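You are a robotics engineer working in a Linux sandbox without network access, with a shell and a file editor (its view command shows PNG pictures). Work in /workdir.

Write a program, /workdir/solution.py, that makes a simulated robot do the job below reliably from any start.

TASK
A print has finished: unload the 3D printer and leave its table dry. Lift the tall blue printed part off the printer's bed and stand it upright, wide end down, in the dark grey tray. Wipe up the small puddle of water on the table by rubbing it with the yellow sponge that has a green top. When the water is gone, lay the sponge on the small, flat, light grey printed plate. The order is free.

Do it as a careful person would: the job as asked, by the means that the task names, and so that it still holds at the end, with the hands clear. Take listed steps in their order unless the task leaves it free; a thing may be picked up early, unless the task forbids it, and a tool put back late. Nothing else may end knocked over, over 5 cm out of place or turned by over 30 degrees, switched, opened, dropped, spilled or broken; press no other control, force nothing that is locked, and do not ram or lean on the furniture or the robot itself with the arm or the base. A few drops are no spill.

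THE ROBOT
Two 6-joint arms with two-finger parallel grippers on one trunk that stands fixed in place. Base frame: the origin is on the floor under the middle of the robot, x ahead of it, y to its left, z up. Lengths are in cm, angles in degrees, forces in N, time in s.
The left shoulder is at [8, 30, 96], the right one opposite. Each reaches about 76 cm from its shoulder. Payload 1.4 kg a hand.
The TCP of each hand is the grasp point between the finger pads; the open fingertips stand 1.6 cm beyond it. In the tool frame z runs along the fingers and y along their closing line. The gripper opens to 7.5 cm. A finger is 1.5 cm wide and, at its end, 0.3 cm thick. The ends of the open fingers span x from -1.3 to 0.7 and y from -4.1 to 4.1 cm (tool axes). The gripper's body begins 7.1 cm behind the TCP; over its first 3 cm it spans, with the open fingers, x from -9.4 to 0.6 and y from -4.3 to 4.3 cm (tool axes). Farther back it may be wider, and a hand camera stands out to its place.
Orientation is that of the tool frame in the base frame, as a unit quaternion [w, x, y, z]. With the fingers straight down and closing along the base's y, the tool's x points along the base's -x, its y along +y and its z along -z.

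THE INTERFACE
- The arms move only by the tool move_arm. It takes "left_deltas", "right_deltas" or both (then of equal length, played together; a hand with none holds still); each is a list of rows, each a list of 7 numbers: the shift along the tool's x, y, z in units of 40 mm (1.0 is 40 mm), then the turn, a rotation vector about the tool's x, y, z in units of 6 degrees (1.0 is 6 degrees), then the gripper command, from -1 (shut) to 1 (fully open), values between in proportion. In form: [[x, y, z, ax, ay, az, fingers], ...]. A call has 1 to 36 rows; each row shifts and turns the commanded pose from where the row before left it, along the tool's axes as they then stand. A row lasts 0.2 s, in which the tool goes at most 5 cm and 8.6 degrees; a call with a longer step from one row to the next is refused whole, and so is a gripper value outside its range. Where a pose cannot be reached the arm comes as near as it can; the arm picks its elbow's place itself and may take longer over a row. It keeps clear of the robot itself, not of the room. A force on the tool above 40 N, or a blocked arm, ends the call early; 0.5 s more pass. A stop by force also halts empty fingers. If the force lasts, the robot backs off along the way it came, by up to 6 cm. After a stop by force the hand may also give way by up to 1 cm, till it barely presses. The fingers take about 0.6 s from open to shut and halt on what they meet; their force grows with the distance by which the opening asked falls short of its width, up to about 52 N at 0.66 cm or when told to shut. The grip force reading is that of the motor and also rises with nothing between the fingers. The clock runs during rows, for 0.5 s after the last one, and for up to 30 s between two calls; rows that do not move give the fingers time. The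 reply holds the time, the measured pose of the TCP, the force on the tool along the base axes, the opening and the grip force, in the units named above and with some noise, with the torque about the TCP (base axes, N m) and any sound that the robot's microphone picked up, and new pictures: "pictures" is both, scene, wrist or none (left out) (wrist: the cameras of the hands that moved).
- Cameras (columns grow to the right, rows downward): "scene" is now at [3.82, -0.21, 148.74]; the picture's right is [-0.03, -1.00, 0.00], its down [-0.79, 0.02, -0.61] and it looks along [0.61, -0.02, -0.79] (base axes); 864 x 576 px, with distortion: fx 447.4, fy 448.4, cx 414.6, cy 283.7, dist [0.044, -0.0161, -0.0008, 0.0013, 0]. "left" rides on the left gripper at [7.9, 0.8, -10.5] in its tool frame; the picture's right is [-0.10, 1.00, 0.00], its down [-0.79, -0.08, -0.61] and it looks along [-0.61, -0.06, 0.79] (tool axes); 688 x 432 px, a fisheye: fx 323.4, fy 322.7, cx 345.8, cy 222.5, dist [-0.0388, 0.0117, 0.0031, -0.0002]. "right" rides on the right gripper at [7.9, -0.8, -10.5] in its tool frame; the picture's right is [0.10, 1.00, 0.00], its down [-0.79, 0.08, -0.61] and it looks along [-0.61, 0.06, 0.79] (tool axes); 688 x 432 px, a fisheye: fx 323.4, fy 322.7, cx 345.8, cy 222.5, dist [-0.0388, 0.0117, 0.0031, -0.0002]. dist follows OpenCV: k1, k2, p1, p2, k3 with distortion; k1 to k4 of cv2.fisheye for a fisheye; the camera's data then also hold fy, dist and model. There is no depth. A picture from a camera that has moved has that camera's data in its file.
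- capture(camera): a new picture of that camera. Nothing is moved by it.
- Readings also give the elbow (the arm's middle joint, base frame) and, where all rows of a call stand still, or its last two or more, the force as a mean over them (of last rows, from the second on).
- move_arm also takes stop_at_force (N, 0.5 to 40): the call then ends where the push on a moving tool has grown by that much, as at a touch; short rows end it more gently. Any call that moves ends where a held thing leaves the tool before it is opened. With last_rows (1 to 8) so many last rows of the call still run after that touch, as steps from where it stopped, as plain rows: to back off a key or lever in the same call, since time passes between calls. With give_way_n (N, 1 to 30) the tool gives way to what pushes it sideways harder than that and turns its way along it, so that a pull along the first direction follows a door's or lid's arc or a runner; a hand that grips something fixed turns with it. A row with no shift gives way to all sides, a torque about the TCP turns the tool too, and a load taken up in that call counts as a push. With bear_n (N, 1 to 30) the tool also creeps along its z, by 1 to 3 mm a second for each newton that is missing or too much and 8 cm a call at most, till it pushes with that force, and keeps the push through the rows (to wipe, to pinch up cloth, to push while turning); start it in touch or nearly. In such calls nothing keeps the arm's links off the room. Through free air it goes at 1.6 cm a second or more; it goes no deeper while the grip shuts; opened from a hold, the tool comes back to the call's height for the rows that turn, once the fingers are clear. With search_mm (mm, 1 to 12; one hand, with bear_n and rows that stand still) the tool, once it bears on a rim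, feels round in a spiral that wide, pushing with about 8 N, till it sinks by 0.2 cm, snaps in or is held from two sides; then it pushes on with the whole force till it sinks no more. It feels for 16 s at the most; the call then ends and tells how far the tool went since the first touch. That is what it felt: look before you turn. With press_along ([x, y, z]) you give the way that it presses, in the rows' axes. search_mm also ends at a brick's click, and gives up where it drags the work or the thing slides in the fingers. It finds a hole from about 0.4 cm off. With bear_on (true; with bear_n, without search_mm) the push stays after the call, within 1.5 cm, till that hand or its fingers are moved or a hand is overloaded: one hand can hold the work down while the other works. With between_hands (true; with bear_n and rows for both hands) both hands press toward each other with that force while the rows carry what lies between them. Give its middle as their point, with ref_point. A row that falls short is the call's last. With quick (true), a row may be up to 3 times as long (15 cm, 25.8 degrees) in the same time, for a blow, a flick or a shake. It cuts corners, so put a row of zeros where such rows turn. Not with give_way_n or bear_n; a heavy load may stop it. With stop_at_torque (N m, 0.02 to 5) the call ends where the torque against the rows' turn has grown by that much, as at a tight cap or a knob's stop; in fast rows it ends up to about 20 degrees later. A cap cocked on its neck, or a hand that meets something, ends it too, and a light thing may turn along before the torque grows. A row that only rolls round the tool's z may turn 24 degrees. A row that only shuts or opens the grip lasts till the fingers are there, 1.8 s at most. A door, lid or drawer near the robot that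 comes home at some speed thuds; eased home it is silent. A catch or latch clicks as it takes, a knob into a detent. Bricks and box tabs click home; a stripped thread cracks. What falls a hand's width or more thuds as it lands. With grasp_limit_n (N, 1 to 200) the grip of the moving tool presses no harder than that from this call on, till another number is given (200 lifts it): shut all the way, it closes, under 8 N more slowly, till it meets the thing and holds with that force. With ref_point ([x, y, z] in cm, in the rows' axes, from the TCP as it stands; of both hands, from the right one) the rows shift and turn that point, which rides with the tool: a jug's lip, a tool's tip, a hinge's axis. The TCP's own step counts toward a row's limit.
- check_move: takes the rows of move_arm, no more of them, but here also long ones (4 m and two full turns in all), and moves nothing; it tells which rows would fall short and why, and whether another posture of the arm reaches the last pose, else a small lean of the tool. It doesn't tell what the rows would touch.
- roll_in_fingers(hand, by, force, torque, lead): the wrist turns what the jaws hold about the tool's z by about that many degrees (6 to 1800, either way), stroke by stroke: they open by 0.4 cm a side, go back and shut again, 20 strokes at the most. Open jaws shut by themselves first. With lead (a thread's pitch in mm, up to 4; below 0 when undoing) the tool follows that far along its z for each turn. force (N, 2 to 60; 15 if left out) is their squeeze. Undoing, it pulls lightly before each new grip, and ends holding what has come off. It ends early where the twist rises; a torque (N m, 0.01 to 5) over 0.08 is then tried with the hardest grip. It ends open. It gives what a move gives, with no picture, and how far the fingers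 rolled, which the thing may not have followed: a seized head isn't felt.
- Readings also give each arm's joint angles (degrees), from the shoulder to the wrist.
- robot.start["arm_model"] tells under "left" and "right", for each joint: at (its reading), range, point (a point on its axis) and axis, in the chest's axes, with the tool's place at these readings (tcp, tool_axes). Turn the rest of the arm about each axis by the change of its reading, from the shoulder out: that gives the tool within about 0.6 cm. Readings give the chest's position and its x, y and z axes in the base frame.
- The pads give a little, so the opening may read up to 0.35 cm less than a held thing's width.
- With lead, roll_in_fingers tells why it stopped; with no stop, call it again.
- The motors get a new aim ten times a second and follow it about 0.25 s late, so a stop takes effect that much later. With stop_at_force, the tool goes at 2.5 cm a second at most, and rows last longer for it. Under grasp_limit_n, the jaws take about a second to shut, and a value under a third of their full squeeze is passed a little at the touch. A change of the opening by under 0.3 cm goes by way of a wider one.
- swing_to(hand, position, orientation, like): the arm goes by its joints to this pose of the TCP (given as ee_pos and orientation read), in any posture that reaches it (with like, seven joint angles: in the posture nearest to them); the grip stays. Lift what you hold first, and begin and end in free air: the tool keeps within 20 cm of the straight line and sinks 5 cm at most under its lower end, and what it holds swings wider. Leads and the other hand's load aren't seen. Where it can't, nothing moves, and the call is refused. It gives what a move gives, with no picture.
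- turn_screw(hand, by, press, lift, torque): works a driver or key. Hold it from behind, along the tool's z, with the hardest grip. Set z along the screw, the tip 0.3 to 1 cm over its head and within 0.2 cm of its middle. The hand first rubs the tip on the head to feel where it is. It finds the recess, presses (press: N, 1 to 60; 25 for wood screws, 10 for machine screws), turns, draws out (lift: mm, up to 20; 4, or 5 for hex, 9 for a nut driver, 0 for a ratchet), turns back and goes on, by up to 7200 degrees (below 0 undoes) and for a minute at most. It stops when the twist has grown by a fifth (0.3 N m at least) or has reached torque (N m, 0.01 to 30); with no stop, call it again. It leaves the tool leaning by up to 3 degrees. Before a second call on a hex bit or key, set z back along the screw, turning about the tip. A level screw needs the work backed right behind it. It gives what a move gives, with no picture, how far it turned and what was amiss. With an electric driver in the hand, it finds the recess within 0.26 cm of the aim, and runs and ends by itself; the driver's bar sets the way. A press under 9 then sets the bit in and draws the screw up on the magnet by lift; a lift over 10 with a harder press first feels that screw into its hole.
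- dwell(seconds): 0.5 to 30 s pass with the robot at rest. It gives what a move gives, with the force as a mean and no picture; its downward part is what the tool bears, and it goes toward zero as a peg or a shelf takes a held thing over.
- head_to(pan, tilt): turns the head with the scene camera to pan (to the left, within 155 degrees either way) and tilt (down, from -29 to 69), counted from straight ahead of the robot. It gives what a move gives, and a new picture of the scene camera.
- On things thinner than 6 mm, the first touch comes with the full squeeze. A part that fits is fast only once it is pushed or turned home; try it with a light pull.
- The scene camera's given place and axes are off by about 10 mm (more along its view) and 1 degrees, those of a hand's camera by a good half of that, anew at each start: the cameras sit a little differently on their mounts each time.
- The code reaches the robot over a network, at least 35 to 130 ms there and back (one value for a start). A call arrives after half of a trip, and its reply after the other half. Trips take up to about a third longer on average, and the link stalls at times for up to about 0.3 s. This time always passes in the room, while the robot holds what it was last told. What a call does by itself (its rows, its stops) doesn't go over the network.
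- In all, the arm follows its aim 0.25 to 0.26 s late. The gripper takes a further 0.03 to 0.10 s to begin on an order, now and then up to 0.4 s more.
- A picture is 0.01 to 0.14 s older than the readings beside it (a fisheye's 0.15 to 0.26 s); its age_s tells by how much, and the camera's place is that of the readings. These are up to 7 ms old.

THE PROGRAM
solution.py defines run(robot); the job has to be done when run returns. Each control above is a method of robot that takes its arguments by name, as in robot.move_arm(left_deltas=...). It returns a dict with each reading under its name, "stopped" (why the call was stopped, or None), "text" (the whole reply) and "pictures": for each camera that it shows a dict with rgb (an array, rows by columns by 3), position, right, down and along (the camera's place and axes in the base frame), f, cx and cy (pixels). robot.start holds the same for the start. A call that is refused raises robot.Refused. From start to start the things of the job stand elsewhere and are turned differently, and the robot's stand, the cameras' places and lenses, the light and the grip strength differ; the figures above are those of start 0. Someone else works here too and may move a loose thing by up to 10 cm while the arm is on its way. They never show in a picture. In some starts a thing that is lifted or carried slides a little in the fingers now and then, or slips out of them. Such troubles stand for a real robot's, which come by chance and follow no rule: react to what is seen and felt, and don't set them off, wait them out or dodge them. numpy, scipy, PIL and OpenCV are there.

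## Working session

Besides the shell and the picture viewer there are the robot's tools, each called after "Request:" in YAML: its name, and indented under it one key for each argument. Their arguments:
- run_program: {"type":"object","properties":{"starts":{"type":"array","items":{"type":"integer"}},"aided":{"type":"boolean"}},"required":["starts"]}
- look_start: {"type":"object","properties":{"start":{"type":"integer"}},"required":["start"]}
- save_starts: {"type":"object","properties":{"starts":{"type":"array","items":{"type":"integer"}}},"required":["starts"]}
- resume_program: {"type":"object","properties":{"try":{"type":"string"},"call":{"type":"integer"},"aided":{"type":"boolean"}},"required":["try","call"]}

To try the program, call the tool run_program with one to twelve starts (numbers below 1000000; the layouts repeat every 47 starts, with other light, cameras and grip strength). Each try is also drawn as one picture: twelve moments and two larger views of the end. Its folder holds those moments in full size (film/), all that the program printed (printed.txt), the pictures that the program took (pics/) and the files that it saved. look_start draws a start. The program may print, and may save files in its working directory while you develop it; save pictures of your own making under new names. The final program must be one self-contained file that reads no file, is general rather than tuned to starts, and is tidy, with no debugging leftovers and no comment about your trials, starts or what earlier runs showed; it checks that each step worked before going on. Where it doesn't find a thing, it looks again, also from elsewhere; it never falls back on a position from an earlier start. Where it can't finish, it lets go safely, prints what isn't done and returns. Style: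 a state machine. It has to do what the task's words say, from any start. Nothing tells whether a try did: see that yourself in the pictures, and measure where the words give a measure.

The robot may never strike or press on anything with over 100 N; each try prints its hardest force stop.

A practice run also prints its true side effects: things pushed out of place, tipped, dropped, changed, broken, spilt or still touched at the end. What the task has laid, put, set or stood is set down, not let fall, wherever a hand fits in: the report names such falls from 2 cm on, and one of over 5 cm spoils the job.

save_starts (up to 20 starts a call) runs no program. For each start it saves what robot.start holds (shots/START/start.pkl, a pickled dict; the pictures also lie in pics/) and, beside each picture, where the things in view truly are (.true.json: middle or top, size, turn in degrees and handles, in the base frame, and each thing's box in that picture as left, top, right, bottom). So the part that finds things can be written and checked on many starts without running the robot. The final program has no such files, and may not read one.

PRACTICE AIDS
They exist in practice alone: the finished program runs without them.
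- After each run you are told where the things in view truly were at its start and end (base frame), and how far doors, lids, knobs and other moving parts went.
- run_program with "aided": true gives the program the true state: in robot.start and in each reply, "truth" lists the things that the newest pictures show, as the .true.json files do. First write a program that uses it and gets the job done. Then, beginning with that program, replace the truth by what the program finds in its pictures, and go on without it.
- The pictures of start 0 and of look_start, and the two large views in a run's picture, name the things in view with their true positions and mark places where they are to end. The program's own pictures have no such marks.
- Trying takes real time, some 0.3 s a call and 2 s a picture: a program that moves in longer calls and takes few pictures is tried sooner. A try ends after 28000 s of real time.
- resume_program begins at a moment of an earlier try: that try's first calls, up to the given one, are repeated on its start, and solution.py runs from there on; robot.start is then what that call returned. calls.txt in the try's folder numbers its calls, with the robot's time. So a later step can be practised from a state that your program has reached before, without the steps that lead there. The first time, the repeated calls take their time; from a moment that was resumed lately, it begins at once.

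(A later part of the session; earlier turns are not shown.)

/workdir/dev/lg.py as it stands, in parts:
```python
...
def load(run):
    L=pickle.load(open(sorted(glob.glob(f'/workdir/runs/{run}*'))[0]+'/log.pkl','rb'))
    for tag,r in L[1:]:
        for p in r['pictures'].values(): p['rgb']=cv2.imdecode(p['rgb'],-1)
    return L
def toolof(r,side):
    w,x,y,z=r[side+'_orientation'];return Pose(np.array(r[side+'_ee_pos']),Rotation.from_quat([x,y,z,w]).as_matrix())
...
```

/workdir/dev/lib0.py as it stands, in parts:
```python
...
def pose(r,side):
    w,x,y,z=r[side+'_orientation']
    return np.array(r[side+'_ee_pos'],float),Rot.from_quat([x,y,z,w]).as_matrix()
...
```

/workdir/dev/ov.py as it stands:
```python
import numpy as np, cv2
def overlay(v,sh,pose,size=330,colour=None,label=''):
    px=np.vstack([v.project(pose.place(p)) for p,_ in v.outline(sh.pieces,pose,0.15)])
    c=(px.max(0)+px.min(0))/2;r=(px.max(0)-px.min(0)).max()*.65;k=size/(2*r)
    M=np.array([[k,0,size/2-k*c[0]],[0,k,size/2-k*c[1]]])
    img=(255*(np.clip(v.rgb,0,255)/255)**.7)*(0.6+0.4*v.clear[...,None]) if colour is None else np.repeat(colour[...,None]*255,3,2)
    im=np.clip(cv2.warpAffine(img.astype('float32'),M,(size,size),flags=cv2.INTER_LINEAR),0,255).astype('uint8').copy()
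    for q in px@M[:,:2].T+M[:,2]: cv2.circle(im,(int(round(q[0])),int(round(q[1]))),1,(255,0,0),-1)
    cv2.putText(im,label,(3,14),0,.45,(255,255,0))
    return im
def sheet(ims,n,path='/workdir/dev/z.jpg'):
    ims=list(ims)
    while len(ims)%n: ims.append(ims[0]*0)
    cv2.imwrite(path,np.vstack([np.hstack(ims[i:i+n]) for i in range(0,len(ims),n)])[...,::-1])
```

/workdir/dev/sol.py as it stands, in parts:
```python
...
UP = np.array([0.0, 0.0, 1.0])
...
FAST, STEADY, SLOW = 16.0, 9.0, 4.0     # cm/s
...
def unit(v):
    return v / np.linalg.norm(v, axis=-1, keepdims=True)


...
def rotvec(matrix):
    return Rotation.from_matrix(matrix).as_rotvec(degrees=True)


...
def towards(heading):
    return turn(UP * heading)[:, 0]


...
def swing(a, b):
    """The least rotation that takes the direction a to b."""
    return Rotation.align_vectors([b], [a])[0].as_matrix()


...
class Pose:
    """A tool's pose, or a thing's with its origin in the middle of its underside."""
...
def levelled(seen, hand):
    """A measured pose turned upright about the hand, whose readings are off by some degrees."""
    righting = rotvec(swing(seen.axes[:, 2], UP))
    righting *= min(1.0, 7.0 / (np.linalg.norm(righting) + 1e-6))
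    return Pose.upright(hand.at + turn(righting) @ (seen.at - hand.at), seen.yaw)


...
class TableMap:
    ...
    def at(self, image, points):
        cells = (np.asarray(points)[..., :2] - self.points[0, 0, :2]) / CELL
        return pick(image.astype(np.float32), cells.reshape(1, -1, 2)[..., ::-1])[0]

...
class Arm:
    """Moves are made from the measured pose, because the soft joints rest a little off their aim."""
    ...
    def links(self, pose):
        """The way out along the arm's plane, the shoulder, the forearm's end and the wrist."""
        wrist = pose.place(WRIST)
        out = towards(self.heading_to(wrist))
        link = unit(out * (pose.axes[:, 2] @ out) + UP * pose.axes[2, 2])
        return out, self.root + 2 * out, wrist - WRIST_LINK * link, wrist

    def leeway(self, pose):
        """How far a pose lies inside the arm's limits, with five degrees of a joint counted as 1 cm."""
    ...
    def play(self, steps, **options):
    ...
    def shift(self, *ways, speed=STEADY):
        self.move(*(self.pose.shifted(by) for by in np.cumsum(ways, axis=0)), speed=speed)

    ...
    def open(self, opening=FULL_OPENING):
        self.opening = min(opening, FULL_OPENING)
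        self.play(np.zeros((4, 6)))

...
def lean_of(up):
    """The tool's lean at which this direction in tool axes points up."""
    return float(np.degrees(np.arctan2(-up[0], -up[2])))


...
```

```bash
cd /workdir/dev; cat > t14.py <<'E'
from lg import *
import os
class R: pass
for d in sorted(os.listdir('/workdir/runs')):
    if d[:3] not in('008','009','010','011'): continue
    L=pickle.load(open(f'/workdir/runs/{d}/log.pkl','rb'));r0=R();r0.start=L[0][1];A=Arm(r0,'left')
    out=[];T=None
    for k,(t,r) in enumerate(L[1:],1):
        if t=='LIFT_PART':break
        if t!='GRASP_PART' or not r.get('fits') or r['fits'][0][2] is None: continue
        T=[x for x in r.get('truth') or [] if x['name'].startswith('blue')]
        if not T: continue
        T=T[0];p=toolof(r,'left');s=Pose(*r['fits'][0][2]);lv=levelled(s,p)
        out.append(f"[lw{A.leeway(p):4.1f} dx{lv.at[0]-T['centre'][0]:4.1f} dz{lv.at[2]-98.9:4.1f} t{rotvec(swing(UP,s.axes[:,2]))[1]:4.0f}]")
    if T: print(d,T['centre'][:2],' '.join(out[:5]))
E
python3 t14.py
```

```text
008_start2 [76.0, 33.9] [lw11.4 dx 0.2 dz-0.0 t   0] [lw 7.8 dx 0.1 dz-0.3 t  -1] [lw 1.1 dx 0.0 dz-0.2 t   1]
008_start3 [81.0, 23.9] [lw 9.3 dx 0.2 dz-0.9 t  -1] [lw 8.2 dx 0.2 dz-0.4 t   1] [lw 0.7 dx 0.2 dz-0.4 t   2]
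008_start4 [81.0, 23.9] [lw 8.0 dx 1.7 dz-2.9 t   3] [lw 8.2 dx 2.0 dz-2.2 t   6] [lw 8.1 dx 1.7 dz-3.0 t   3] [lw 8.3 dx 1.9 dz-2.2 t   6] [lw 8.1 dx 1.7 dz-3.0 t   3]
008_start5 [76.0, 33.9] [lw15.2 dx 1.6 dz-0.4 t   4] [lw 7.9 dx 0.9 dz-1.2 t   1] [lw 0.9 dx 0.8 dz-1.2 t   2]
008_start6 [81.0, 28.9] [lw 8.0 dx 0.5 dz 0.8 t   4] [lw 8.1 dx 0.2 dz-0.2 t   1] [lw 0.9 dx 0.1 dz-0.3 t   1]
008_start7 [76.0, 23.9] [lw15.3 dx 1.3 dz-0.7 t   3] [lw 7.9 dx 1.0 dz-1.3 t   1] [lw 0.9 dx 0.9 dz-1.2 t   2]
008_start8 [76.0, 23.9] [lw10.4 dx 0.1 dz-0.6 t  -2] [lw 7.8 dx 0.1 dz-0.5 t  -3] [lw 0.7 dx 0.3 dz-0.1 t   1]
008_start9 [81.0, 23.9] [lw11.4 dx 0.3 dz-0.4 t  -3] [lw 8.1 dx-0.1 dz 0.4 t   1] [lw 0.9 dx-0.2 dz 0.3 t   1]
009_start10 [81.0, 28.9] [lw11.3 dx 0.2 dz 0.2 t  -3] [lw12.9 dx-0.1 dz 0.2 t  -3] [lw 8.2 dx-0.5 dz 0.5 t  -2] [lw 0.5 dx-0.3 dz 0.4 t  -1]
009_start12 [81.0, 28.9] [lw12.6 dx 0.4 dz 0.9 t  -3] [lw 8.3 dx-0.6 dz 1.1 t  -1] [lw 0.6 dx-0.4 dz 0.8 t  -2]
009_start13 [76.0, 23.9] [lw13.3 dx 0.1 dz 1.8 t  -1] [lw 7.6 dx-0.6 dz 0.7 t  -4] [lw 0.7 dx-0.2 dz 1.2 t  -2]
009_start14 [81.0, 28.9] [lw13.3 dx 0.4 dz-1.2 t  -1] [lw 8.3 dx 0.4 dz-0.3 t   1] [lw 0.7 dx 0.4 dz-0.3 t   1]
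009_start3 [81.0, 23.9] [lw12.5 dx 0.5 dz-0.8 t  -1] [lw 8.2 dx 0.3 dz-0.2 t   1] [lw 0.8 dx 0.2 dz-0.4 t   1]
009_start4 [81.0, 23.9] [lw12.6 dx 1.3 dz-3.1 t   2] [lw 8.3 dx 2.0 dz-2.1 t   6] [lw12.5 dx 1.3 dz-3.0 t   3] [lw 8.2 dx 2.0 dz-2.0 t   6] [lw12.7 dx 1.4 dz-2.6 t   4]
009_start8 [76.0, 23.9] [lw12.4 dx 0.2 dz-1.0 t  -4] [lw 7.5 dx-0.0 dz-0.7 t  -4] [lw 0.5 dx 0.3 dz-0.1 t   1]
009_start9 [81.0, 23.9] [lw12.2 dx 0.7 dz 0.0 t  -2] [lw 8.1 dx-0.1 dz 0.5 t   1] [lw 0.7 dx-0.2 dz 0.5 t   0]
010_start15 [76.0, 23.9] [lw14.7 dx 0.1 dz 1.3 t  -2] [lw 7.7 dx-0.4 dz 1.1 t  -2] [lw 0.6 dx-0.3 dz 1.1 t  -2]
010_start16 [81.0, 28.9] [lw12.1 dx 0.1 dz 0.1 t  -1] [lw 8.0 dx-0.2 dz 0.3 t   0] [lw 0.6 dx-0.3 dz 0.2 t   0] [lw 0.7 dx-0.2 dz 0.2 t   0]
010_start17 [81.0, 28.9] [lw12.4 dx 0.8 dz-0.7 t   1] [lw 8.1 dx 0.6 dz-0.7 t   1] [lw 0.6 dx 0.4 dz-0.6 t   1]
010_start19 [81.0, 28.9] [lw12.6 dx-0.2 dz-0.1 t  -4] [lw 7.8 dx-0.4 dz 0.7 t  -2] [lw 0.7 dx-0.3 dz 1.0 t  -2]
010_start20 [81.0, 28.9] [lw12.4 dx 1.6 dz-2.2 t   2] [lw 8.1 dx 1.7 dz-1.8 t   4] [lw 0.6 dx 1.8 dz-1.8 t   4]
010_start21 [76.0, 33.9] [lw15.2 dx 0.2 dz 1.4 t  -0] [lw 7.6 dx-0.4 dz 1.0 t  -1] [lw 0.6 dx-0.3 dz 0.9 t  -1]
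010_start22 [76.0, 18.9] [lw12.6 dx 2.3 dz-3.4 t   5] [lw 7.9 dx 2.0 dz-3.1 t   6] [lw 0.8 dx 2.9 dz-2.6 t   7] [lw 0.7 dx 3.3 dz-2.6 t   7]
010_start23 [76.0, 18.9] [lw14.9 dx 0.2 dz-0.5 t  -3] [lw 7.8 dx-0.2 dz-0.2 t  -3] [lw 0.8 dx-0.0 dz 0.1 t   0]
010_start24 [81.0, 23.9] [lw14.1 dx-0.2 dz 2.5 t  -4] [lw 8.1 dx-1.4 dz 2.1 t  -4] [lw 0.7 dx-0.6 dz 2.5 t  -4] [lw 0.6 dx-0.5 dz 2.4 t  -4]
010_start25 [76.0, 33.9] [lw14.9 dx 0.0 dz 0.9 t  -4] [lw 7.5 dx-0.3 dz 1.1 t  -2] [lw 0.6 dx-0.2 dz 1.2 t  -1]
010_start26 [81.0, 23.9] [lw12.3 dx 0.1 dz-0.8 t  -1] [lw 8.3 dx 0.2 dz-0.2 t   1] [lw 0.7 dx 0.1 dz-0.4 t   1] [lw 0.7 dx 0.1 dz-0.3 t   1]
010_start4 [81.0, 23.9] [lw12.6 dx 1.5 dz-2.7 t   3] [lw 8.4 dx 2.0 dz-2.2 t   6] [lw12.7 dx 1.5 dz-2.5 t   4] [lw 8.4 dx 1.8 dz-2.2 t   6] [lw12.6 dx 1.5 dz-2.5 t   4]
011_start15 [76.0, 23.9] [lw16.3 dx 0.1 dz 1.6 t  -1] [lw 9.9 dx-0.7 dz 1.0 t  -2] [lw 2.7 dx-0.5 dz 0.9 t  -2]
011_start16 [81.0, 28.9] [lw12.2 dx 0.0 dz 0.1 t  -1] [lw 8.0 dx-0.2 dz 0.2 t   0] [lw 0.6 dx-0.2 dz 0.1 t   0] [lw 0.6 dx-0.3 dz 0.2 t  -0]
011_start20 [81.0, 28.9] [lw12.5 dx 1.6 dz-2.3 t   2] [lw 8.4 dx 1.7 dz-1.8 t   4] [lw 0.7 dx 1.8 dz-1.8 t   4]
011_start25 [76.0, 33.9] [lw12.0 dx 0.1 dz 1.2 t  -3] [lw 9.8 dx-0.6 dz 1.1 t  -2] [lw 2.8 dx-0.5 dz 1.0 t  -2]
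011_start27 [76.0, 33.9] [lw16.6 dx 0.4 dz-0.8 t  -3] [lw10.0 dx 0.1 dz 0.0 t  -1] [lw 2.6 dx-0.2 dz-0.1 t   0]
011_start28 [76.0, 33.9] [lw12.3 dx 0.5 dz 2.0 t  -0] [lw 9.9 dx-0.7 dz 0.9 t  -4] [lw 2.6 dx-0.5 dz 0.9 t  -5]
011_start29 [76.0, 28.9] [lw13.6 dx 1.8 dz-2.2 t   5] [lw 9.6 dx 1.4 dz-2.5 t   5] [lw 2.5 dx 1.8 dz-2.1 t   5] [lw 2.5 dx 1.6 dz-2.2 t   4]
011_start30 [76.0, 28.9] [lw12.2 dx 0.1 dz 0.0 t   1] [lw 9.9 dx 0.1 dz-0.1 t   0] [lw 2.7 dx 0.0 dz-0.1 t   2]
011_start4 [81.0, 23.9] [lw12.6 dx 1.4 dz-2.9 t   3] [lw 8.2 dx 2.1 dz-2.1 t   6] [lw 0.5 dx 2.9 dz-2.1 t   5] [lw12.8 dx 1.5 dz-2.7 t   3] [lw 8.2 dx 2.1 dz-2.1 t   6]
011_start9 [81.0, 23.9] [lw12.3 dx-0.1 dz-0.1 t  -1] [lw 8.1 dx-0.1 dz 0.5 t   1] [lw 0.7 dx-0.2 dz 0.4 t   0]
```

```bash
cd /workdir; ls runs/013_start4 | head; cat runs/013_start4/printed.txt | cut -c1-200 | head -150; sed -n '/^def run/,$p' solution.py | tail -60
```

```text
calls.txt
film
film.png
pics
printed.txt
solution.py
start 129.8 [ 67.19  24.96 109.3 ] 101.4 lw 7.56 [(array([-0.69,  0.04, -0.2 ]), 7)] [ 27.2 101.4 -50. ] 
start 130.6 [ 67.18  24.96 109.33] 101.4 lw 7.57 [(array([-0.68,  0.04, -0.23]), 7)] [ 27.2 101.4 -50. ] 
start 131.3 [ 67.18  24.96 109.35] 101.5 lw 7.52 [(array([-0.68,  0.04, -0.15]), 7)] [ 27.2 101.4 -50. ] 
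start 132.2 [ 67.18  24.96 109.37] 101.5 lw 7.53 [(array([-0.68,  0.04, -0.17]), 7)] [ 27.2 101.3 -50. ] 
up 134.6 [ 67.09  25.01 113.23] 102.5 lw 8.73 [(array([-0.69, -0.01, -0.13]), 8)] [ 24.3  97.3 -44.1] 
up 135.4 [ 67.09  24.99 113.25] 102.5 lw 8.74 [(array([-0.69,  0.01, -0.15]), 8)] [ 24.3  97.3 -44.1] 
up 136.2 [ 67.09  25.   113.26] 102.5 lw 8.74 [(array([-0.69,  0.  , -0.16]), 8)] [ 24.3  97.3 -44.1] 
   mv 138.2 [ 71.61  24.59 115.06] 103.7 lw 8.37 [(array([-0.71,  0.11, -0.16]), 9)] [ 33.6  80.2 -37.6] 
+5.0 139.0 [ 71.61  24.59 115.07] 103.7 lw 8.36 [(array([-0.71,  0.11, -0.17]), 9)] [ 33.6  80.2 -37.6] 
+5.0 139.8 [ 71.61  24.59 115.07] 103.7 lw 8.36 [(array([-0.71,  0.11, -0.17]), 9)] [ 33.6  80.2 -37.6] 
+5.0 140.6 [ 71.61  24.59 115.08] 103.7 lw 8.36 [(array([-0.71,  0.11, -0.18]), 9)] [ 33.6  80.1 -37.6] 
+5.0 141.3 [ 71.61  24.59 115.08] 103.7 lw 8.36 [(array([-0.71,  0.11, -0.18]), 9)] [ 33.6  80.1 -37.6] 
   mv 143.2 [ 75.64  24.27 115.13] 103.7 lw 4.62 [(array([-0.74,  0.13, -0.23]), 9)] [ 43.9  62.9 -30.6] 
+4.0 143.9 [ 75.64  24.27 115.15] 103.7 lw 4.61 [(array([-0.74,  0.13, -0.25]), 9)] [ 43.9  62.9 -30.6] 
+4.0 144.8 [ 75.64  24.27 115.15] 103.7 lw 4.61 [(array([-0.74,  0.13, -0.25]), 9)] [ 43.9  62.9 -30.6] 
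+4.0 145.6 [ 75.64  24.27 115.16] 103.7 lw 4.61 [(array([-0.74,  0.13, -0.16]), 9)] [ 43.9  62.9 -30.6] 
+4.0 146.3 [ 75.64  24.27 115.16] 103.7 lw 4.61 [(array([-0.74,  0.13, -0.16]), 9)] [ 43.9  62.9 -30.6] 
   mv 147.7 [ 78.2   24.07 115.17] 103.7 lw 2.22 [(array([-0.9 ,  0.13, -0.27]), 9)] [ 52.3  47.9 -23.9] 
+2.5 148.5 [ 78.19  24.08 115.21] 103.8 lw 2.22 [(array([-0.89,  0.12, -0.31]), 9)] [ 52.3  47.9 -23.9] 
+2.5 149.3 [ 78.19  24.08 115.21] 103.8 lw 2.22 [(array([-0.89,  0.12, -0.31]), 9)] [ 52.3  47.8 -23.9] 
+2.5 150.1 [ 78.2   24.08 115.21] 103.8 lw 2.21 [(array([-0.9 ,  0.12, -0.31]), 9)] [ 52.3  47.8 -23.9] 
+2.5 150.9 [ 78.2   24.09 115.21] 103.7 lw 2.20 [(array([-0.9 ,  0.11, -0.31]), 9)] [ 52.3  47.8 -23.9] 
   mv 151.9 [ 80.12  23.94 113.8 ] 101.9 lw 0.65 [(array([-1.22,  0.16,  2.5 ]), 10)] [ 61.1  32.6 -15.6] 
+1.5 152.7 [ 80.14  23.91 114.21] 102.7 lw 0.59 [(array([-1.14,  0.19, -0.51]), 8)] [ 61.5  31.7 -15.9] 
+1.5 153.5 [ 80.19  23.91 114.07] 102.5 lw 0.57 [(array([-1.19,  0.19, -0.47]), 8)] [ 61.5  31.9 -15.9] 
+1.5 154.3 [ 80.19  23.92 114.07] 102.5 lw 0.57 [(array([-1.19,  0.18, -0.47]), 8)] [ 61.5  31.9 -15.9] 
+1.5 155.1 [ 80.19  23.92 114.06] 102.5 lw 0.57 [(array([-1.19,  0.18, -0.46]), 8)] [ 61.5  31.9 -15.9] 
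   mv 156.1 [ 80.35  23.88 116.2 ] 104.7 lw -0.04 [(array([-0.75,  0.22,  1.6 ]), 12)] [68.3 15.5 -8.5] 
+1.0 156.9 [ 80.3   23.93 116.4 ] 104.9 lw -0.05 [(array([-0.5 ,  0.07, -0.3 ]), 10)] [67.6 16.6 -9.2] 
+1.0 157.7 [ 80.33  23.91 116.23] 104.7 lw -0.03 [(array([-0.53,  0.19, -0.13]), 10)] [67.7 16.8 -9.2] 
+1.0 158.5 [ 80.34  23.91 116.22] 104.7 lw -0.04 [(array([-0.54,  0.19, -0.12]), 10)] [67.7 16.8 -9.2] 
+1.0 159.3 [ 80.34  23.91 116.22] 104.7 lw -0.04 [(array([-0.54,  0.19, -0.12]), 10)] [67.7 16.8 -9.2] 
   mv 160.1 [ 80.34  23.91 116.22] 104.7 lw -0.04 [(array([-0.54,  0.19, -0.12]), 10)] [67.7 16.8 -9.2] 
+0.5 160.9 [ 80.34  23.92 116.22] 104.7 lw -0.04 [(array([-0.44,  0.18, -0.12]), 10)] [67.7 16.8 -9.1] 
+0.5 161.7 [ 80.34  23.92 116.21] 104.7 lw -0.04 [(array([-0.44,  0.18, -0.11]), 10)] [67.7 16.7 -9.1] 
+0.5 162.5 [ 80.34  23.92 116.21] 104.7 lw -0.04 [(array([-0.44,  0.18, -0.11]), 10)] [67.7 16.7 -9.1] 
+0.5 163.3 [ 80.34  23.92 116.21] 104.7 lw -0.04 [(array([-0.44,  0.18, -0.11]), 10)] [67.7 16.7 -9.1] 
   mv 164.1 [ 80.29  23.94 114.23] 103.1 lw 0.50 [(array([-1.59,  0.26, -1.13]), 8)] [ 62.3  30.6 -15.9] 
-0.5 164.9 [ 80.2   23.93 114.5 ] 103.3 lw 0.51 [(array([-1.5 ,  0.27, -0.6 ]), 9)] [ 61.9  30.9 -16.1] 
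-0.5 165.7 [ 80.2   23.93 114.51] 103.3 lw 0.51 [(array([-1.5 ,  0.27, -0.61]), 9)] [ 61.9  30.9 -16.1] 
-0.5 166.5 [ 80.19  23.93 114.52] 103.3 lw 0.51 [(array([-1.49,  0.27, -0.52]), 9)] [ 61.9  30.9 -16.1] 
-0.5 167.3 [ 80.19  23.93 114.54] 103.3 lw 0.51 [(array([-1.49,  0.27, -0.54]), 9)] [ 61.9  30.9 -16.1] 
   mv 168.3 [ 79.27  24.01 114.46] 103.7 lw 1.46 [(array([-1.17,  0.19, -3.86]), 6)] [ 56.5  41.6 -21.8] 
-1.0 169.1 [ 79.22  24.03 114.06] 102.8 lw 1.53 [(array([-1.02,  0.17, -0.36]), 8)] [ 56.2  42.3 -21.5] 
-1.0 169.9 [ 79.2   24.02 114.48] 103.4 lw 1.48 [(array([-1.  ,  0.18, -0.38]), 9)] [ 56.2  41.8 -21.5] 
-1.0 170.7 [ 79.2   24.02 114.49] 103.6 lw 1.50 [(array([-1.  ,  0.18, -0.39]), 9)] [ 56.2  41.8 -21.5] 
-1.0 171.5 [ 79.2   24.02 114.5 ] 103.6 lw 1.49 [(array([-1.  ,  0.18, -0.3 ]), 9)] [ 56.2  41.8 -21.5] 
   mv 172.6 [ 78.21  24.1  112.25] 101.0 lw 2.85 [(array([-0.81,  0.2 , -0.55]), 6)] [ 52.   52.3 -25.4] 
-1.5 173.4 [ 78.24  24.07 112.09] 100.9 lw 2.86 [(array([-0.84,  0.23, -0.39]), 6)] [ 52.1  52.5 -25.4] 
-1.5 174.2 [ 78.24  24.07 112.12] 100.9 lw 2.85 [(array([-0.84,  0.23, -0.42]), 6)] [ 52.   52.5 -25.4] 
-1.5 174.9 [ 78.23  24.08 112.14] 100.9 lw 2.85 [(array([-0.83,  0.22, -0.44]), 6)] [ 52.   52.4 -25.4] 
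-1.5 175.7 [ 78.21  24.1  112.18] 100.9 lw 2.86 [(array([-0.81,  0.2 , -0.38]), 6)] [ 52.   52.4 -25.4] 
   mv 177.1 [ 75.64  24.31 113.33] 102.2 lw 5.07 [(array([-0.64,  0.19, -0.33]), 8)] [ 44.   65.2 -31.4] 
-2.5 177.9 [ 75.65  24.32 113.31] 102.1 lw 5.05 [(array([-0.65,  0.18, -0.31]), 8)] [ 44.   65.2 -31.4] 
-2.5 178.8 [ 75.65  24.32 113.31] 102.1 lw 5.06 [(array([-0.65,  0.18, -0.31]), 8)] [ 44.   65.2 -31.4] 
-2.5 179.5 [ 75.64  24.32 113.31] 102.1 lw 5.06 [(array([-0.64,  0.18, -0.31]), 8)] [ 44.   65.2 -31.4] 
-2.5 180.3 [ 75.64  24.32 113.31] 102.1 lw 5.06 [(array([-0.64,  0.18, -0.31]), 8)] [ 44.   65.3 -31.4] 
   mv 182.1 [ 71.52  24.69 113.45] 102.3 lw 8.87 [(array([-0.62,  0.11, -0.25]), 8)] [ 33.8  82.2 -38.3] 
-4.0 182.9 [ 71.53  24.69 113.43] 102.3 lw 8.87 [(array([-0.63,  0.11, -0.23]), 8)] [ 33.8  82.2 -38.3] 
-4.0 183.7 [ 71.52  24.69 113.43] 102.3 lw 8.88 [(array([-0.62,  0.11, -0.23]), 8)] [ 33.8  82.2 -38.3] 
-4.0 184.5 [ 71.52  24.69 113.43] 102.3 lw 8.88 [(array([-0.62,  0.11, -0.23]), 8)] [ 33.8  82.2 -38.3] 
-4.0 185.3 [ 71.52  24.69 113.43] 102.3 lw 8.88 [(array([-0.62,  0.11, -0.23]), 8)] [ 33.8  82.2 -38.3] 
   mv 187.3 [ 66.57  25.05 113.43] 102.5 lw 8.72 [(array([-0.67,  0.15, -0.13]), 8)] [ 23.1  98.6 -44.1] 
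-5.0 188.1 [ 66.57  25.05 113.41] 102.5 lw 8.71 [(array([-0.67,  0.15, -0.11]), 8)] [ 23.1  98.6 -44.1] 
-5.0 188.9 [ 66.57  25.05 113.41] 102.5 lw 8.71 [(array([-0.67,  0.15, -0.11]), 8)] [ 23.1  98.6 -44.1] 
-5.0 189.7 [ 66.56  25.05 113.41] 102.5 lw 8.71 [(array([-0.66,  0.15, -0.11]), 8)] [ 23.1  98.6 -44.1] 
-5.0 190.5 [ 66.56  25.05 113.41] 102.5 lw 8.71 [(array([-0.66,  0.15, -0.11]), 8)] [ 23.1  98.6 -44.1] 
def run(robot):
    Job(robot).run()


def run(robot):
    np.set_printoptions(precision=2, suppress=True, linewidth=200)
    arm = Arm(robot, "left"); arm.opening = 0
    def show(tag, r):
        T = [x for x in r.get('truth') or [] if x['name'].startswith('blue')]
        print(tag, r['time'], arm.pose.at, f'{lean_of(arm.pose.axes[2]):.1f} lw {arm.leeway(arm.pose):.2f}', [(np.array(x['centre']) - arm.pose.at, x.get('tilt')) for x in T], np.array(r['left_joint angles'])[[1, 3, 4]], r['stopped'] or '')
    def watch(tag, n=4):
        for k in range(n):
            show(tag, arm.play(np.zeros((1, 6))))
    robot.head_to(pan=0, tilt=47)
    watch('start')
    arm.shift(3.5 * UP, speed=SLOW); watch('up', 3)
    ahead = towards(arm.heading)
    for d in (5, 4, 2.5, 1.5, 1.0, 0.5, -0.5, -1.0, -1.5, -2.5, -4, -5):
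        show('   mv', arm.play([np.r_[d * ahead @ arm.pose.axes, 0, 0, 0] / (int(abs(d) / .8) + 1)] * (int(abs(d) / .8) + 1))); watch(f'{d:+.1f}', 4)
```

```bash
cd /workdir; head -5 runs/013_start4/calls.txt | cut -c1-200; grep -n "129\.\|128\.\|127\." runs/013_start4/calls.txt | cut -c1-160 | head; tail -5 runs/012_start4/calls.txt | cut -c1-160; cat runs/012_start4/printed.txt | head -20 | cut -c1-200; cat start0/pics/000_left.json | head -30
```

```text
1 0.8 s move_arm
2 2.3 s move_arm
3 3.1 s move_arm
4 5.0 s move_arm
5 5.8 s move_arm
75:75 127.8 s head_to
76:76 128.9 s head_to
77:77 129.8 s move_arm
106 156.7 s move_arm
107 157.5 s move_arm
108 158.3 s move_arm
109 159.5 s move_arm
110 160.3 s move_arm
start 129.8 [ 67.19  24.96 109.3 ] 101.4 lw 7.56 [(array([-0.69,  0.04, -0.2 ]), 7)] [ 27.2 101.4 -50. ] 
start 130.6 [ 67.18  24.96 109.33] 101.4 lw 7.57 [(array([-0.68,  0.04, -0.23]), 7)] [ 27.2 101.4 -50. ] 
start 131.3 [ 67.18  24.96 109.35] 101.5 lw 7.52 [(array([-0.68,  0.04, -0.15]), 7)] [ 27.2 101.4 -50. ] 
start 132.2 [ 67.18  24.96 109.37] 101.5 lw 7.53 [(array([-0.68,  0.04, -0.17]), 7)] [ 27.2 101.3 -50. ] 
up 134.6 [ 67.09  25.01 113.23] 102.5 lw 8.73 [(array([-0.69, -0.01, -0.13]), 8)] [ 24.3  97.3 -44.1] 
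up 135.4 [ 67.09  24.99 113.25] 102.5 lw 8.74 [(array([-0.69,  0.01, -0.15]), 8)] [ 24.3  97.3 -44.1] 
up 136.2 [ 67.09  25.   113.26] 102.5 lw 8.74 [(array([-0.69,  0.  , -0.16]), 8)] [ 24.3  97.3 -44.1] 
+5.0 139.0 [ 71.61  24.59 115.07] 103.7 lw 8.36 [(array([-0.71,  0.11, -0.17]), 9)] [ 33.6  80.2 -37.6] 
+5.0 139.8 [ 71.61  24.59 115.07] 103.7 lw 8.36 [(array([-0.71,  0.11, -0.17]), 9)] [ 33.6  80.2 -37.6] 
+5.0 140.6 [ 71.61  24.59 115.08] 103.7 lw 8.36 [(array([-0.71,  0.11, -0.18]), 9)] [ 33.6  80.1 -37.6] 
+5.0 141.3 [ 71.61  24.59 115.08] 103.7 lw 8.36 [(array([-0.71,  0.11, -0.18]), 9)] [ 33.6  80.1 -37.6] 
+5.0 142.2 [ 71.61  24.59 115.08] 103.7 lw 8.36 [(array([-0.71,  0.11, -0.08]), 9)] [ 33.6  80.1 -37.6] 
+4.0 144.6 [ 75.65  24.29 115.14] 103.7 lw 4.61 [(array([-0.75,  0.11, -0.24]), 9)] [ 43.9  62.9 -30.6] 
+4.0 145.3 [ 75.65  24.3  115.14] 103.7 lw 4.61 [(array([-0.75,  0.1 , -0.24]), 9)] [ 43.9  62.9 -30.6] 
+4.0 146.2 [ 75.65  24.3  115.15] 103.7 lw 4.60 [(array([-0.75,  0.1 , -0.25]), 9)] [ 43.9  62.9 -30.6] 
+4.0 146.9 [ 75.65  24.3  115.15] 103.7 lw 4.60 [(array([-0.75,  0.1 , -0.25]), 9)] [ 43.9  62.9 -30.6] 
+4.0 147.7 [ 75.65  24.3  115.15] 103.7 lw 4.60 [(array([-0.75,  0.1 , -0.25]), 9)] [ 43.9  62.9 -30.6] 
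+2.5 149.9 [ 78.21  24.08 115.26] 103.7 lw 2.18 [(array([-0.91,  0.12, -0.26]), 9)] [ 52.3  47.7 -23.9] 
+2.5 150.7 [ 78.2   24.08 115.27] 103.7 lw 2.18 [(array([-0.9 ,  0.12, -0.27]), 9)] [ 52.3  47.7 -23.9] 
+2.5 151.5 [ 78.21  24.08 115.27] 103.9 lw 2.19 [(array([-0.91,  0.12, -0.27]), 9)] [ 52.3  47.7 -23.9] 
{"position": [22.54, 30.79, 113.76], "right": [0.1023, 0.9948, -0.0048], "down": [0.787, -0.078, 0.612], "along": [0.6084, -0.0664, -0.7908], "f": 323.4, "cx": 345.8, "cy": 222.5, "fy": 322.7, "dist": [-0.0388, 0.0117, 0.0031, -0.0002], "model": "fisheye", "age_s": 0.243}
```

```bash
cd /workdir/dev; cat sol.py > ../solution.py; cat >> ../solution.py <<'E'


def run(robot):
    np.set_printoptions(precision=2, suppress=True, linewidth=200)
    arm = Arm(robot, "left"); arm.opening = 0
    def show(tag, r):
        T = [x for x in r.get('truth') or [] if x['name'].startswith('blue')][0]
        print(tag, r['time'], arm.pose.at, f'{lean_of(arm.pose.axes[2]):.1f} lw {arm.leeway(arm.pose):.2f}', T['centre'], T.get('tilt'), np.array(r['left_joint angles'])[[1, 3, 4]], 'SHORT' if 'out of reach' in r['text'] else '')
    robot.head_to(pan=0, tilt=47)
    arm.shift(3.5 * UP, speed=SLOW)
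    arm.shift(10.5 * towards(arm.heading), speed=SLOW)
    show('s', arm.play(np.zeros((3, 6))))
    def radial():
        _, sh, end, _ = arm.links(arm.pose)
        return unit(end - sh) @ arm.pose.axes
    def gap(f): return 51.6 * (1 - np.cos(np.radians(f / 2)))
    f0 = 2 * np.degrees(np.arccos(1 - (arm.leeway(arm.pose) + .04) / 51.6))
    fs = np.linspace(f0, 0, 14); ds = -np.diff(gap(fs)); ds[-1] += .1
    for d in ds: show(f'{d:+.2f}', arm.play([np.r_[d * radial(), 0, 0, 0]]))
    show('w', arm.play(np.zeros((3, 6))))
    for d in ds[::-1]: show(f'{-d:+.2f}', arm.play([np.r_[-d * radial(), 0, 0, 0]]))
    show('w', arm.play(np.zeros((3, 6))))
    fs = np.linspace(f0, 0, 25); ds = -np.diff(gap(fs)).reshape(6, 4); ds[-1, -1] += .1
    for dd in ds: show(f'{dd.sum():+.2f}', arm.play([np.r_[d * radial(), 0, 0, 0] for d in dd]))
    show('w', arm.play(np.zeros((3, 6))))
    for dd in ds[::-1, ::-1]: show(f'{-dd.sum():+.2f}', arm.play([np.r_[-d * radial(), 0, 0, 0] for d in dd]))
    show('w', arm.play(np.zeros((3, 6))))
E
```

```text
(no output)
```

Request:
resume_program:
  try: "013_start4"
  call: 75
  aided: true

```text
start 4: the program ran to its end; ended at 178 s after 46 calls; force stops 0; side effects: blue part is still touched; sponge was laid on the spill, not wiped over it; picture: runs/014_start4/film.png
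truly, at the start (base frame, cm): blue printed part middle [81.0, 23.9, 105.8], turned -90.0 degrees; finished parts tray middle [63.4, 1.9, 91.4], turned -63.0 degrees; sponge middle [39.9, -32.0, 91.6]; grey printed plate middle [45.4, -10.1, 90.7], turned -113.0 degrees; hex key middle [65.0, 34.0, 90.2], turned -78.0 degrees; pliers middle [47.2, 59.9, 90.8], turned -90.0 degrees
truly, at the end (base frame, cm): blue printed part middle [76.8, 24.3, 113.2], turned -92.0 degrees; finished parts tray middle [63.4, 1.9, 91.4], turned -63.0 degrees; sponge middle [39.9, -32.0, 91.6]; grey printed plate middle [45.4, -10.1, 90.7], turned -113.0 degrees; head cable chain middle [86.0, 30.9, 122.0], slid to 0.0 (shut 0.0, open 5.5); printer gantry middle [90.8, 23.0, 121.9], slid to 0.01 (shut 0.0, open 16.8); print bed middle [84.5, 23.5, 98.0], slid to 17.0 (shut 0.0, open 17.0); print head middle [95.3, 18.6, 122.4], slid to 0.0 (shut 0.0, open 11.0); print key middle [75.4, -0.7, 106.1], slid to -0.0 (shut 0.0, open 0.3); filament printer middle [90.5, 20.2, 118.1], turned -90.0 degrees; bed cable chain middle [89.0, 16.1, 93.0], slid to 8.5 (shut 0.0, open 8.5); heat key middle [75.4, -0.7, 103.0], slid to -0.0 (shut 0.0, open 0.3); hex key middle [65.0, 34.0, 90.2], turned -78.0 degrees; gantry cable chain middle [99.4, 10.3, 107.7], slid to 0.0 (shut 0.0, open 8.5); bed key middle [75.4, -0.7, 99.9], slid to -0.0 (shut 0.0, open 0.3); stop key middle [75.4, -4.3, 106.1], slid to -0.0 (shut 0.0, open 0.3)
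truly, parts that move: print bed slides from 0 (shut) to 170 (open) mm: 170 at the start, 170 to 170 on the way, 170 at the end; head cable chain slides from 0 (shut) to 55 (open) mm: 0 at the start, 0 to 0 on the way, 0 at the end; printer gantry slides from 0 (shut) to 168 (open) mm: 0.1 at the start, 0.1 to 0.1 on the way, 0.1 at the end; print key slides from 0 (shut) to 3 (open) mm: -0 at the start, -0 to -0 on the way, -0 at the end; heat key slides from 0 (shut) to 3 (open) mm: -0 at the start, -0 to -0 on the way, -0 at the end; bed key slides from 0 (shut) to 3 (open) mm: -0 at the start, -0 to -0 on the way, -0 at the end; printer power switch turns from -14 (shut) to 14 (open) degrees: 14 at the start, 14 to 14 on the way, 14 at the end; bed cable chain slides from 0 (shut) to 85 (open) mm: 85 at the start, 85 to 85 on the way, 85 at the end
3.3] 7 [ 63.5  24.6 -11.7] 
-0.06 148.3 [ 79.83  23.93 116.39] 103.8 lw 0.26 [77.8, 24.2, 115.4] 9 [ 62.2  26.3 -12.2] 
-0.10 149.1 [ 79.52  23.94 117.29] 104.9 lw 0.35 [77.8, 24.2, 115.7] 9 [ 60.6  28.4 -14. ] 
-0.13 149.9 [ 79.29  23.98 117.61] 105.3 lw 0.50 [77.9, 24.2, 116.1] 10 [ 59.3  30.5 -15.2] 
-0.17 150.7 [ 79.24  23.98 116.91] 104.6 lw 0.71 [77.9, 24.2, 116.0] 10 [ 58.1  33.8 -16.6] 
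-0.21 151.5 [ 79.08  23.99 116.76] 104.4 lw 0.90 [77.9, 24.2, 116.4] 10 [ 57.1  35.9 -17.5] 
-0.25 152.3 [ 78.94  24.01 116.55] 104.3 lw 1.09 [78.0, 24.2, 116.2] 10 [ 56.2  38.  -18.4] 
-0.29 153.1 [ 78.88  24.02 115.83] 103.6 lw 1.32 [78.0, 24.2, 115.5] 9 [ 55.5  40.2 -19.4] 
-0.32 153.9 [ 78.83  24.09 114.7 ] 102.8 lw 1.68 [78.0, 24.2, 114.3] 8 [ 54.7  43.5 -21.1] 
-0.36 154.7 [ 78.66  24.07 113.83] 102.1 lw 2.04 [77.9, 24.2, 113.4] 7 [ 53.8  46.4 -22.3] 
-0.40 155.5 [ 78.25  24.11 113.95] 102.3 lw 2.41 [77.5, 24.2, 113.6] 8 [ 52.3  49.2 -23.7] 
-0.44 156.3 [ 77.85  24.08 113.65] 102.2 lw 2.88 [77.1, 24.2, 113.3] 8 [ 50.7  52.7 -25.6] 
-0.47 157.1 [ 77.42  24.12 113.55] 102.2 lw 3.32 [76.7, 24.3, 113.2] 8 [ 49.3  55.5 -27. ] 
w 158.3 [ 77.42  24.12 113.51] 102.2 lw 3.33 [76.7, 24.3, 113.2] 8 [ 49.3  55.5 -27. ] 
+0.98 159.7 [ 77.75  24.02 115.7 ] 104.2 lw 2.49 [76.9, 24.3, 115.5] 10 [ 50.7  49.7 -24.5] 
+0.80 161.2 [ 78.5   24.09 115.89] 103.8 lw 1.69 [77.6, 24.2, 115.6] 9 [ 53.8  43.5 -21.1] 
+0.63 162.6 [ 79.2   24.01 116.25] 103.9 lw 0.91 [78.2, 24.2, 115.9] 9 [ 57.5  35.8 -17.2] 
+0.45 164.0 [ 79.6   23.96 116.61] 104.0 lw 0.42 [78.3, 24.2, 116.1] 9 [ 60.6  29.2 -13.8] 
+0.27 165.4 [ 80.08  23.94 115.66] 102.8 lw 0.16 [78.4, 24.2, 115.9] 9 [ 63.7  24.3 -10.8] 
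+0.19 166.8 [ 80.7   23.86 113.42] 100.5 lw 0.03 [78.5, 24.2, 114.8] 9 [67.3 19.9 -7.7] 
w 168.0 [ 80.69  23.86 113.79] 101.2 lw 0.02 [78.4, 24.2, 112.8] 7 [67.2 20.1 -8.4] 
-0.19 169.4 [ 80.05  23.96 115.63] 103.1 lw 0.24 [77.9, 24.2, 114.2] 8 [ 62.9  26.1 -12.1] 
-0.27 170.8 [ 79.36  23.99 117.1 ] 104.8 lw 0.56 [77.9, 24.2, 115.0] 9 [ 59.2  31.5 -15.5] 
-0.45 172.2 [ 79.09  24.   116.39] 104.1 lw 0.99 [78.0, 24.2, 116.0] 10 [ 56.9  36.9 -17.8] 
-0.63 173.6 [ 78.86  24.02 114.95] 102.8 lw 1.56 [78.0, 24.2, 114.6] 8 [ 55.   42.6 -20.5] 
-0.80 174.9 [ 78.36  24.11 113.9 ] 102.3 lw 2.33 [77.6, 24.3, 113.5] 8 [ 52.7  48.6 -23.5] 
-0.98 176.3 [ 77.47  24.18 113.57] 102.3 lw 3.28 [76.8, 24.3, 113.2] 8 [ 49.5  55.1 -26.8] 
w 177.5 [ 77.48  24.17 113.55] 102.3 lw 3.27 [76.8, 24.3, 113.2] 8 [ 49.5  55.1 -26.8]
```

```bash
cd /workdir; cat runs/014_start4/printed.txt | head -22
```

```text
s 135.2 [ 77.11  24.15 115.34] 103.8 lw 3.18 [76.3, 24.2, 115.1] 9 [ 48.4  54.6 -26.7] 
+0.47 135.9 [ 77.6   24.09 115.43] 103.8 lw 2.69 [76.8, 24.2, 115.2] 9 [ 50.1  51.3 -25.2] 
+0.44 136.8 [ 78.04  24.04 115.66] 103.8 lw 2.20 [77.2, 24.2, 115.4] 9 [ 51.8  47.8 -23.4] 
+0.40 137.6 [ 78.39  24.03 115.84] 103.8 lw 1.81 [77.5, 24.1, 115.5] 9 [ 53.3  44.7 -21.8] 
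+0.36 138.3 [ 78.75  24.   116.01] 103.8 lw 1.41 [77.8, 24.1, 115.7] 9 [ 55.   41.1 -19.9] 
+0.32 139.1 [ 79.03  23.95 116.2 ] 103.8 lw 1.07 [78.0, 24.1, 115.9] 9 [ 56.5  37.7 -18.1] 
+0.29 139.9 [ 79.27  23.99 116.31] 103.8 lw 0.81 [78.2, 24.1, 115.9] 9 [ 58.   34.6 -16.4] 
+0.25 140.8 [ 79.52  23.91 116.48] 103.8 lw 0.51 [78.3, 24.1, 116.2] 9 [ 60.   30.5 -14.3] 
+0.21 141.6 [ 80.08  23.89 114.83] 101.8 lw 0.31 [78.4, 24.1, 116.2] 9 [ 62.5  27.4 -11.7] 
+0.17 142.3 [ 80.32  23.87 114.67] 101.6 lw 0.12 [78.4, 24.1, 116.0] 9 [64.7 23.3 -9.6] 
+0.13 143.2 [ 80.5   23.83 114.4 ] 101.4 lw 0.01 [78.4, 24.1, 115.8] 9 [67.1 18.6 -7.1] 
+0.10 143.9 [ 80.49  23.83 114.79] 102.1 lw -0.02 [78.5, 24.1, 113.9] 7 [67.5 17.9 -7.4] 
+0.06 144.7 [ 80.49  23.84 114.79] 102.1 lw -0.02 [78.5, 24.1, 113.9] 7 [67.5 17.9 -7.4] 
+0.12 145.5 [ 80.49  23.84 114.79] 102.1 lw -0.02 [78.5, 24.1, 113.9] 7 [67.5 17.9 -7.4] SHORT
w 146.7 [ 80.49  23.84 114.79] 101.9 lw -0.04 [78.5, 24.1, 113.9] 7 [67.5 17.9 -7.4] 
-0.12 147.5 [ 80.07  23.9  115.96] 103.6 lw 0.16 [77.8, 24.2, 113.3] 7 [ 63.5  24.6 -11.7] 
-0.06 148.3 [ 79.83  23.93 116.39] 103.8 lw 0.26 [77.8, 24.2, 115.4] 9 [ 62.2  26.3 -12.2] 
-0.10 149.1 [ 79.52  23.94 117.29] 104.9 lw 0.35 [77.8, 24.2, 115.7] 9 [ 60.6  28.4 -14. ] 
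-0.13 149.9 [ 79.29  23.98 117.61] 105.3 lw 0.50 [77.9, 24.2, 116.1] 10 [ 59.3  30.5 -15.2] 
-0.17 150.7 [ 79.24  23.98 116.91] 104.6 lw 0.71 [77.9, 24.2, 116.0] 10 [ 58.1  33.8 -16.6] 
-0.21 151.5 [ 79.08  23.99 116.76] 104.4 lw 0.90 [77.9, 24.2, 116.4] 10 [ 57.1  35.9 -17.5] 
-0.25 152.3 [ 78.94  24.01 116.55] 104.3 lw 1.09 [78.0, 24.2, 116.2] 10 [ 56.2  38.  -18.4] 
```

```bash
cd /workdir; grep -n "" runs/010_start4/trace.txt | sed -n '/#5[0-9] /,/#8[0-9] /p' | cut -c1-190 | head -70
```

```text
85:  #50 t=86.4 l n=1 d=0.5 at=[ 82.32  23.88 106.37] hd=-5 lean=101.4 w=7.5 F=[-4.3, 0.1, 0.1]  
86:  #51 t=87.4 l n=1 d=0.7 at=[ 82.24  23.87 106.15] hd=-5 lean=101.0 w=7.5 F=[12.7, -1.5, -2.2]  
87:  #52 t=88.2 l n=1 d=0.0 at=[ 82.23  23.9  106.01] hd=-5 lean=100.9 w=7.5 F=[1.2, -0.1, -1.3] PIC 
88:    fit blue part hand: NONE of 2 truth [81.0, 23.9, 105.8] -90.0 0
89:GRASP_PART failed: the hand camera does not see the blue part
90:== RECOVER
91:  #53 t=89.8 l n=4 d=0.0 at=[ 82.23  23.9  106.03] hd=-5 lean=100.9 w=7.5 F=[0.5, -0.8, -1.5]  
92:  #54 t=91.8 l n=7 d=11.0 at=[ 71.32  24.8  105.84] hd=-5 lean=100.8 w=7.5 F=[5.8, 0.3, -3.6]  
93:  #55 t=94.8 l n=12 d=36.6 at=[ 34.08  33.18 103.02] hd=-0 lean=40.9 w=7.5 F=[1.0, -1.8, -0.5]  
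94:== SURVEY
95:  #56 t=97.3 l n=9 d=25.2 at=[ 21.03  55.83 103.4 ] hd=59 lean=20.3 w=7.5 F=[-3.0, -5.4, -4.6]  
96:  #57 t=98.4 head_to {'pan': 0, 'tilt': 47}
97:    fit blue part head: mid [ 82.15  22.82 105.8 ] yaw 0 tilt [-0. -0.] agr 0.82/1.00 truth [81.0, 23.9, 105.8] -90.0 0
98:    fit sponge head: mid [ 39.7  -33.56  91.6 ] yaw 167 tilt [-0. -0.] agr 0.85/1.00 truth [39.9, -32.0, 91.6]  
99:    fit tray head: mid [64.29  0.81 91.4 ] yaw 117 tilt [-0.  0.] agr 0.89/1.00 truth [63.4, 1.9, 91.4] -63.0 0
100:    fit plate head: mid [ 45.66 -11.07  90.7 ] yaw 66 tilt [0. 0.] agr 0.94/1.00 truth [45.4, -10.1, 90.7] -113.0 0
101:    water (array([ 57.32, -21.42,  90.  ]), 26.375) ['the blue part does not stand in the tray', 'the table is still wet', 'the sponge does not lie on the plate'] headcorr [0. 0. 0.] [0.
102:== GRASP_PART
103:  #58 t=101.5 l n=9 d=25.2 at=[ 34.07  33.21 103.07] hd=0 lean=39.7 w=7.5 F=[3.1, 2.8, 3.6]  
104:  #59 t=104.3 l n=11 d=31.4 at=[ 64.05  24.94 109.66] hd=-5 lean=87.0 w=7.5 F=[-8.1, 1.2, -0.9]  
105:  #60 t=105.1 l n=1 d=0.0 at=[ 64.05  24.87 109.75] hd=-5 lean=87.1 w=7.5 F=[-4.3, 1.6, -1.6] PIC 
106:    fit blue part hand: mid [ 82.11  23.51 102.1 ] yaw -0 tilt [-1.8  3.6] agr 0.89/0.82 truth [81.0, 23.9, 105.8] -90.0 0
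107:  #61 t=108.5 l n=13 d=10.3 at=[ 73.95  24.25 106.71] hd=-5 lean=98.2 w=7.5 F=[-9.0, 1.0, -0.4]  
108:  #62 t=109.2 l n=1 d=0.0 at=[ 73.94  24.25 106.73] hd=-5 lean=98.2 w=7.5 F=[-5.9, 0.9, -0.3] PIC 
109:    fit blue part hand: mid [ 82.63  23.55 102.83] yaw -0 tilt [-1.5  5.8] agr 0.93/1.00 truth [81.0, 23.9, 105.8] -90.0 0
110:  #63 t=112.2 l n=11 d=8.2 at=[ 82.41  23.54 106.43] hd=-5 lean=101.2 w=7.5 F=[-12.2, 1.0, -0.3]  
111:  #64 t=113.0 l n=1 d=0.7 at=[ 82.04  23.7  108.79] hd=-5 lean=104.6 w=7.5 F=[5.5, -1.2, 1.1]  
112:  #65 t=114.2 l n=3 d=1.7 at=[ 82.16  23.69 106.58] hd=-5 lean=101.3 w=7.5 F=[-9.6, 0.7, -0.1]  
113:  #66 t=115.0 l n=1 d=0.5 at=[ 82.2   23.75 106.61] hd=-5 lean=101.3 w=7.5 F=[-13.2, 0.5, -0.7]  
114:  #67 t=115.8 l n=1 d=0.0 at=[ 82.2   23.78 106.65] hd=-5 lean=101.3 w=7.5 F=[-3.4, 0.3, -0.3] PIC 
115:    fit blue part hand: mid [ 83.55  23.45 103.51] yaw -0 tilt [-2.   5.5] agr 0.60/0.61 truth [81.0, 23.9, 105.8] -90.0 0
116:  #68 t=117.2 l n=3 d=1.4 at=[ 82.77  23.75 107.75] hd=-5 lean=104.9 w=7.5 F=[1.6, 0.1, 0.2]  
117:  #69 t=118.0 l n=1 d=0.0 at=[ 82.99  23.75 106.4 ] hd=-5 lean=104.0 w=7.5 F=[2.6, -0.1, -1.9] PIC 
118:    fit blue part hand: NONE of 2 truth [81.0, 23.9, 105.8] -90.0 0
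119:  #70 t=120.7 l n=8 d=0.0 at=[ 82.9   23.74 106.77] hd=-5 lean=104.1 w=3.09 F=[-1.0, -0.5, -0.2]  
120:    held at [ 9.82 -0.53 -2.44] lean 109.5
121:== LIFT_PART
122:  #71 t=122.7 l n=7 d=5.3 at=[ 81.03  23.71 112.75] hd=-5 lean=107.4 w=3.07 F=[1.3, -0.7, -2.3]  
123:  #72 t=123.5 l n=1 d=0.0 at=[ 81.21  23.71 110.41] hd=-5 lean=102.8 w=3.07 F=[-10.9, 0.7, -4.6] PIC 
124:    fit blue part hand: mid [ 82.46  23.5  108.32] yaw -1 tilt [-0.6 -5.4] agr 0.90/0.81 truth [79.6, 23.9, 107.7] -92.0 6
125:  #73 t=125.8 l n=8 d=14.0 at=[ 67.25  24.93 109.63] hd=-5 lean=101.8 w=3.07 F=[1.8, -1.3, -3.0]  
126:    held at [ 9.16 -0.11 -0.13] lean 97.4
127:== SET_PART
128:  #74 t=126.6 l n=1 d=0.0 at=[ 67.11  24.96 108.81] hd=-5 lean=100.8 w=3.07 F=[-2.5, 0.3, -3.4] PIC 
129:    fit blue part hand: mid [ 68.29  24.8  106.57] yaw -1 tilt [-0.  -1.8] agr 0.93/0.81 truth [66.1, 25.0, 107.6] -92.0 5
130:  #75 t=127.8 head_to {'pan': 0, 'tilt': 47}
131:    fit foot of the blue part head: NONE of 1 truth [66.5, 25.0, 109.1] -92.0 7
132:    fit tray head: mid [64.31  0.81 91.4 ] yaw 116 tilt [-0.  0.] agr 0.89/1.00 truth [63.4, 1.9, 91.4] -63.0 0
133:  #76 t=129.3 l n=3 d=3.6 at=[ 67.37  24.94 107.87] hd=-5 lean=103.4 w=3.07 F=[-2.0, 0.5, 1.2]  
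134:  #77 t=132.6 l n=13 d=21.5 at=[ 62.74   4.35 104.02] hd=-44 lean=89.4 w=3.07 F=[-9.2, 3.8, -1.8]  
135:  #78 t=133.3 l n=1 d=0.0 at=[ 62.74   4.35 104.04] hd=-44 lean=89.4 w=3.07 F=[-6.3, 1.9, -0.9] PIC 
136:    fit blue part hand: mid [ 63.21   3.7  102.07] yaw -40 tilt [3.3 2.2] agr 0.91/0.78 truth [61.9, 4.2, 103.4] -131.0 8
137:  #79 t=134.5 head_to {'pan': 0, 'tilt': 47}
138:    fit foot of the blue part head: mid [61.68  4.02 98.04] yaw -40 tilt [3.3 2.2] agr 0.80/0.61 truth [61.9, 4.2, 103.4] -131.0 8
139:    fit tray head: mid [65.47  0.8  91.4 ] yaw 116 tilt [-0.  0.] agr 0.87/0.76 truth [63.4, 1.9, 91.4] -63.0 0
140:    touch_down to [64.05  3.72 97.8 ]
141:  #80 t=136.3 l n=4 d=1.5 at=[ 64.     3.67 103.87] hd=-45 lean=83.9 w=3.07 F=[-5.3, 2.0, -0.7]  
```

```bash
cd /workdir/dev; python3 lg.py 0.6 011_start4:21,26,46,49,51,54,56,60 010_start4:69
```

```text
(no output)
```

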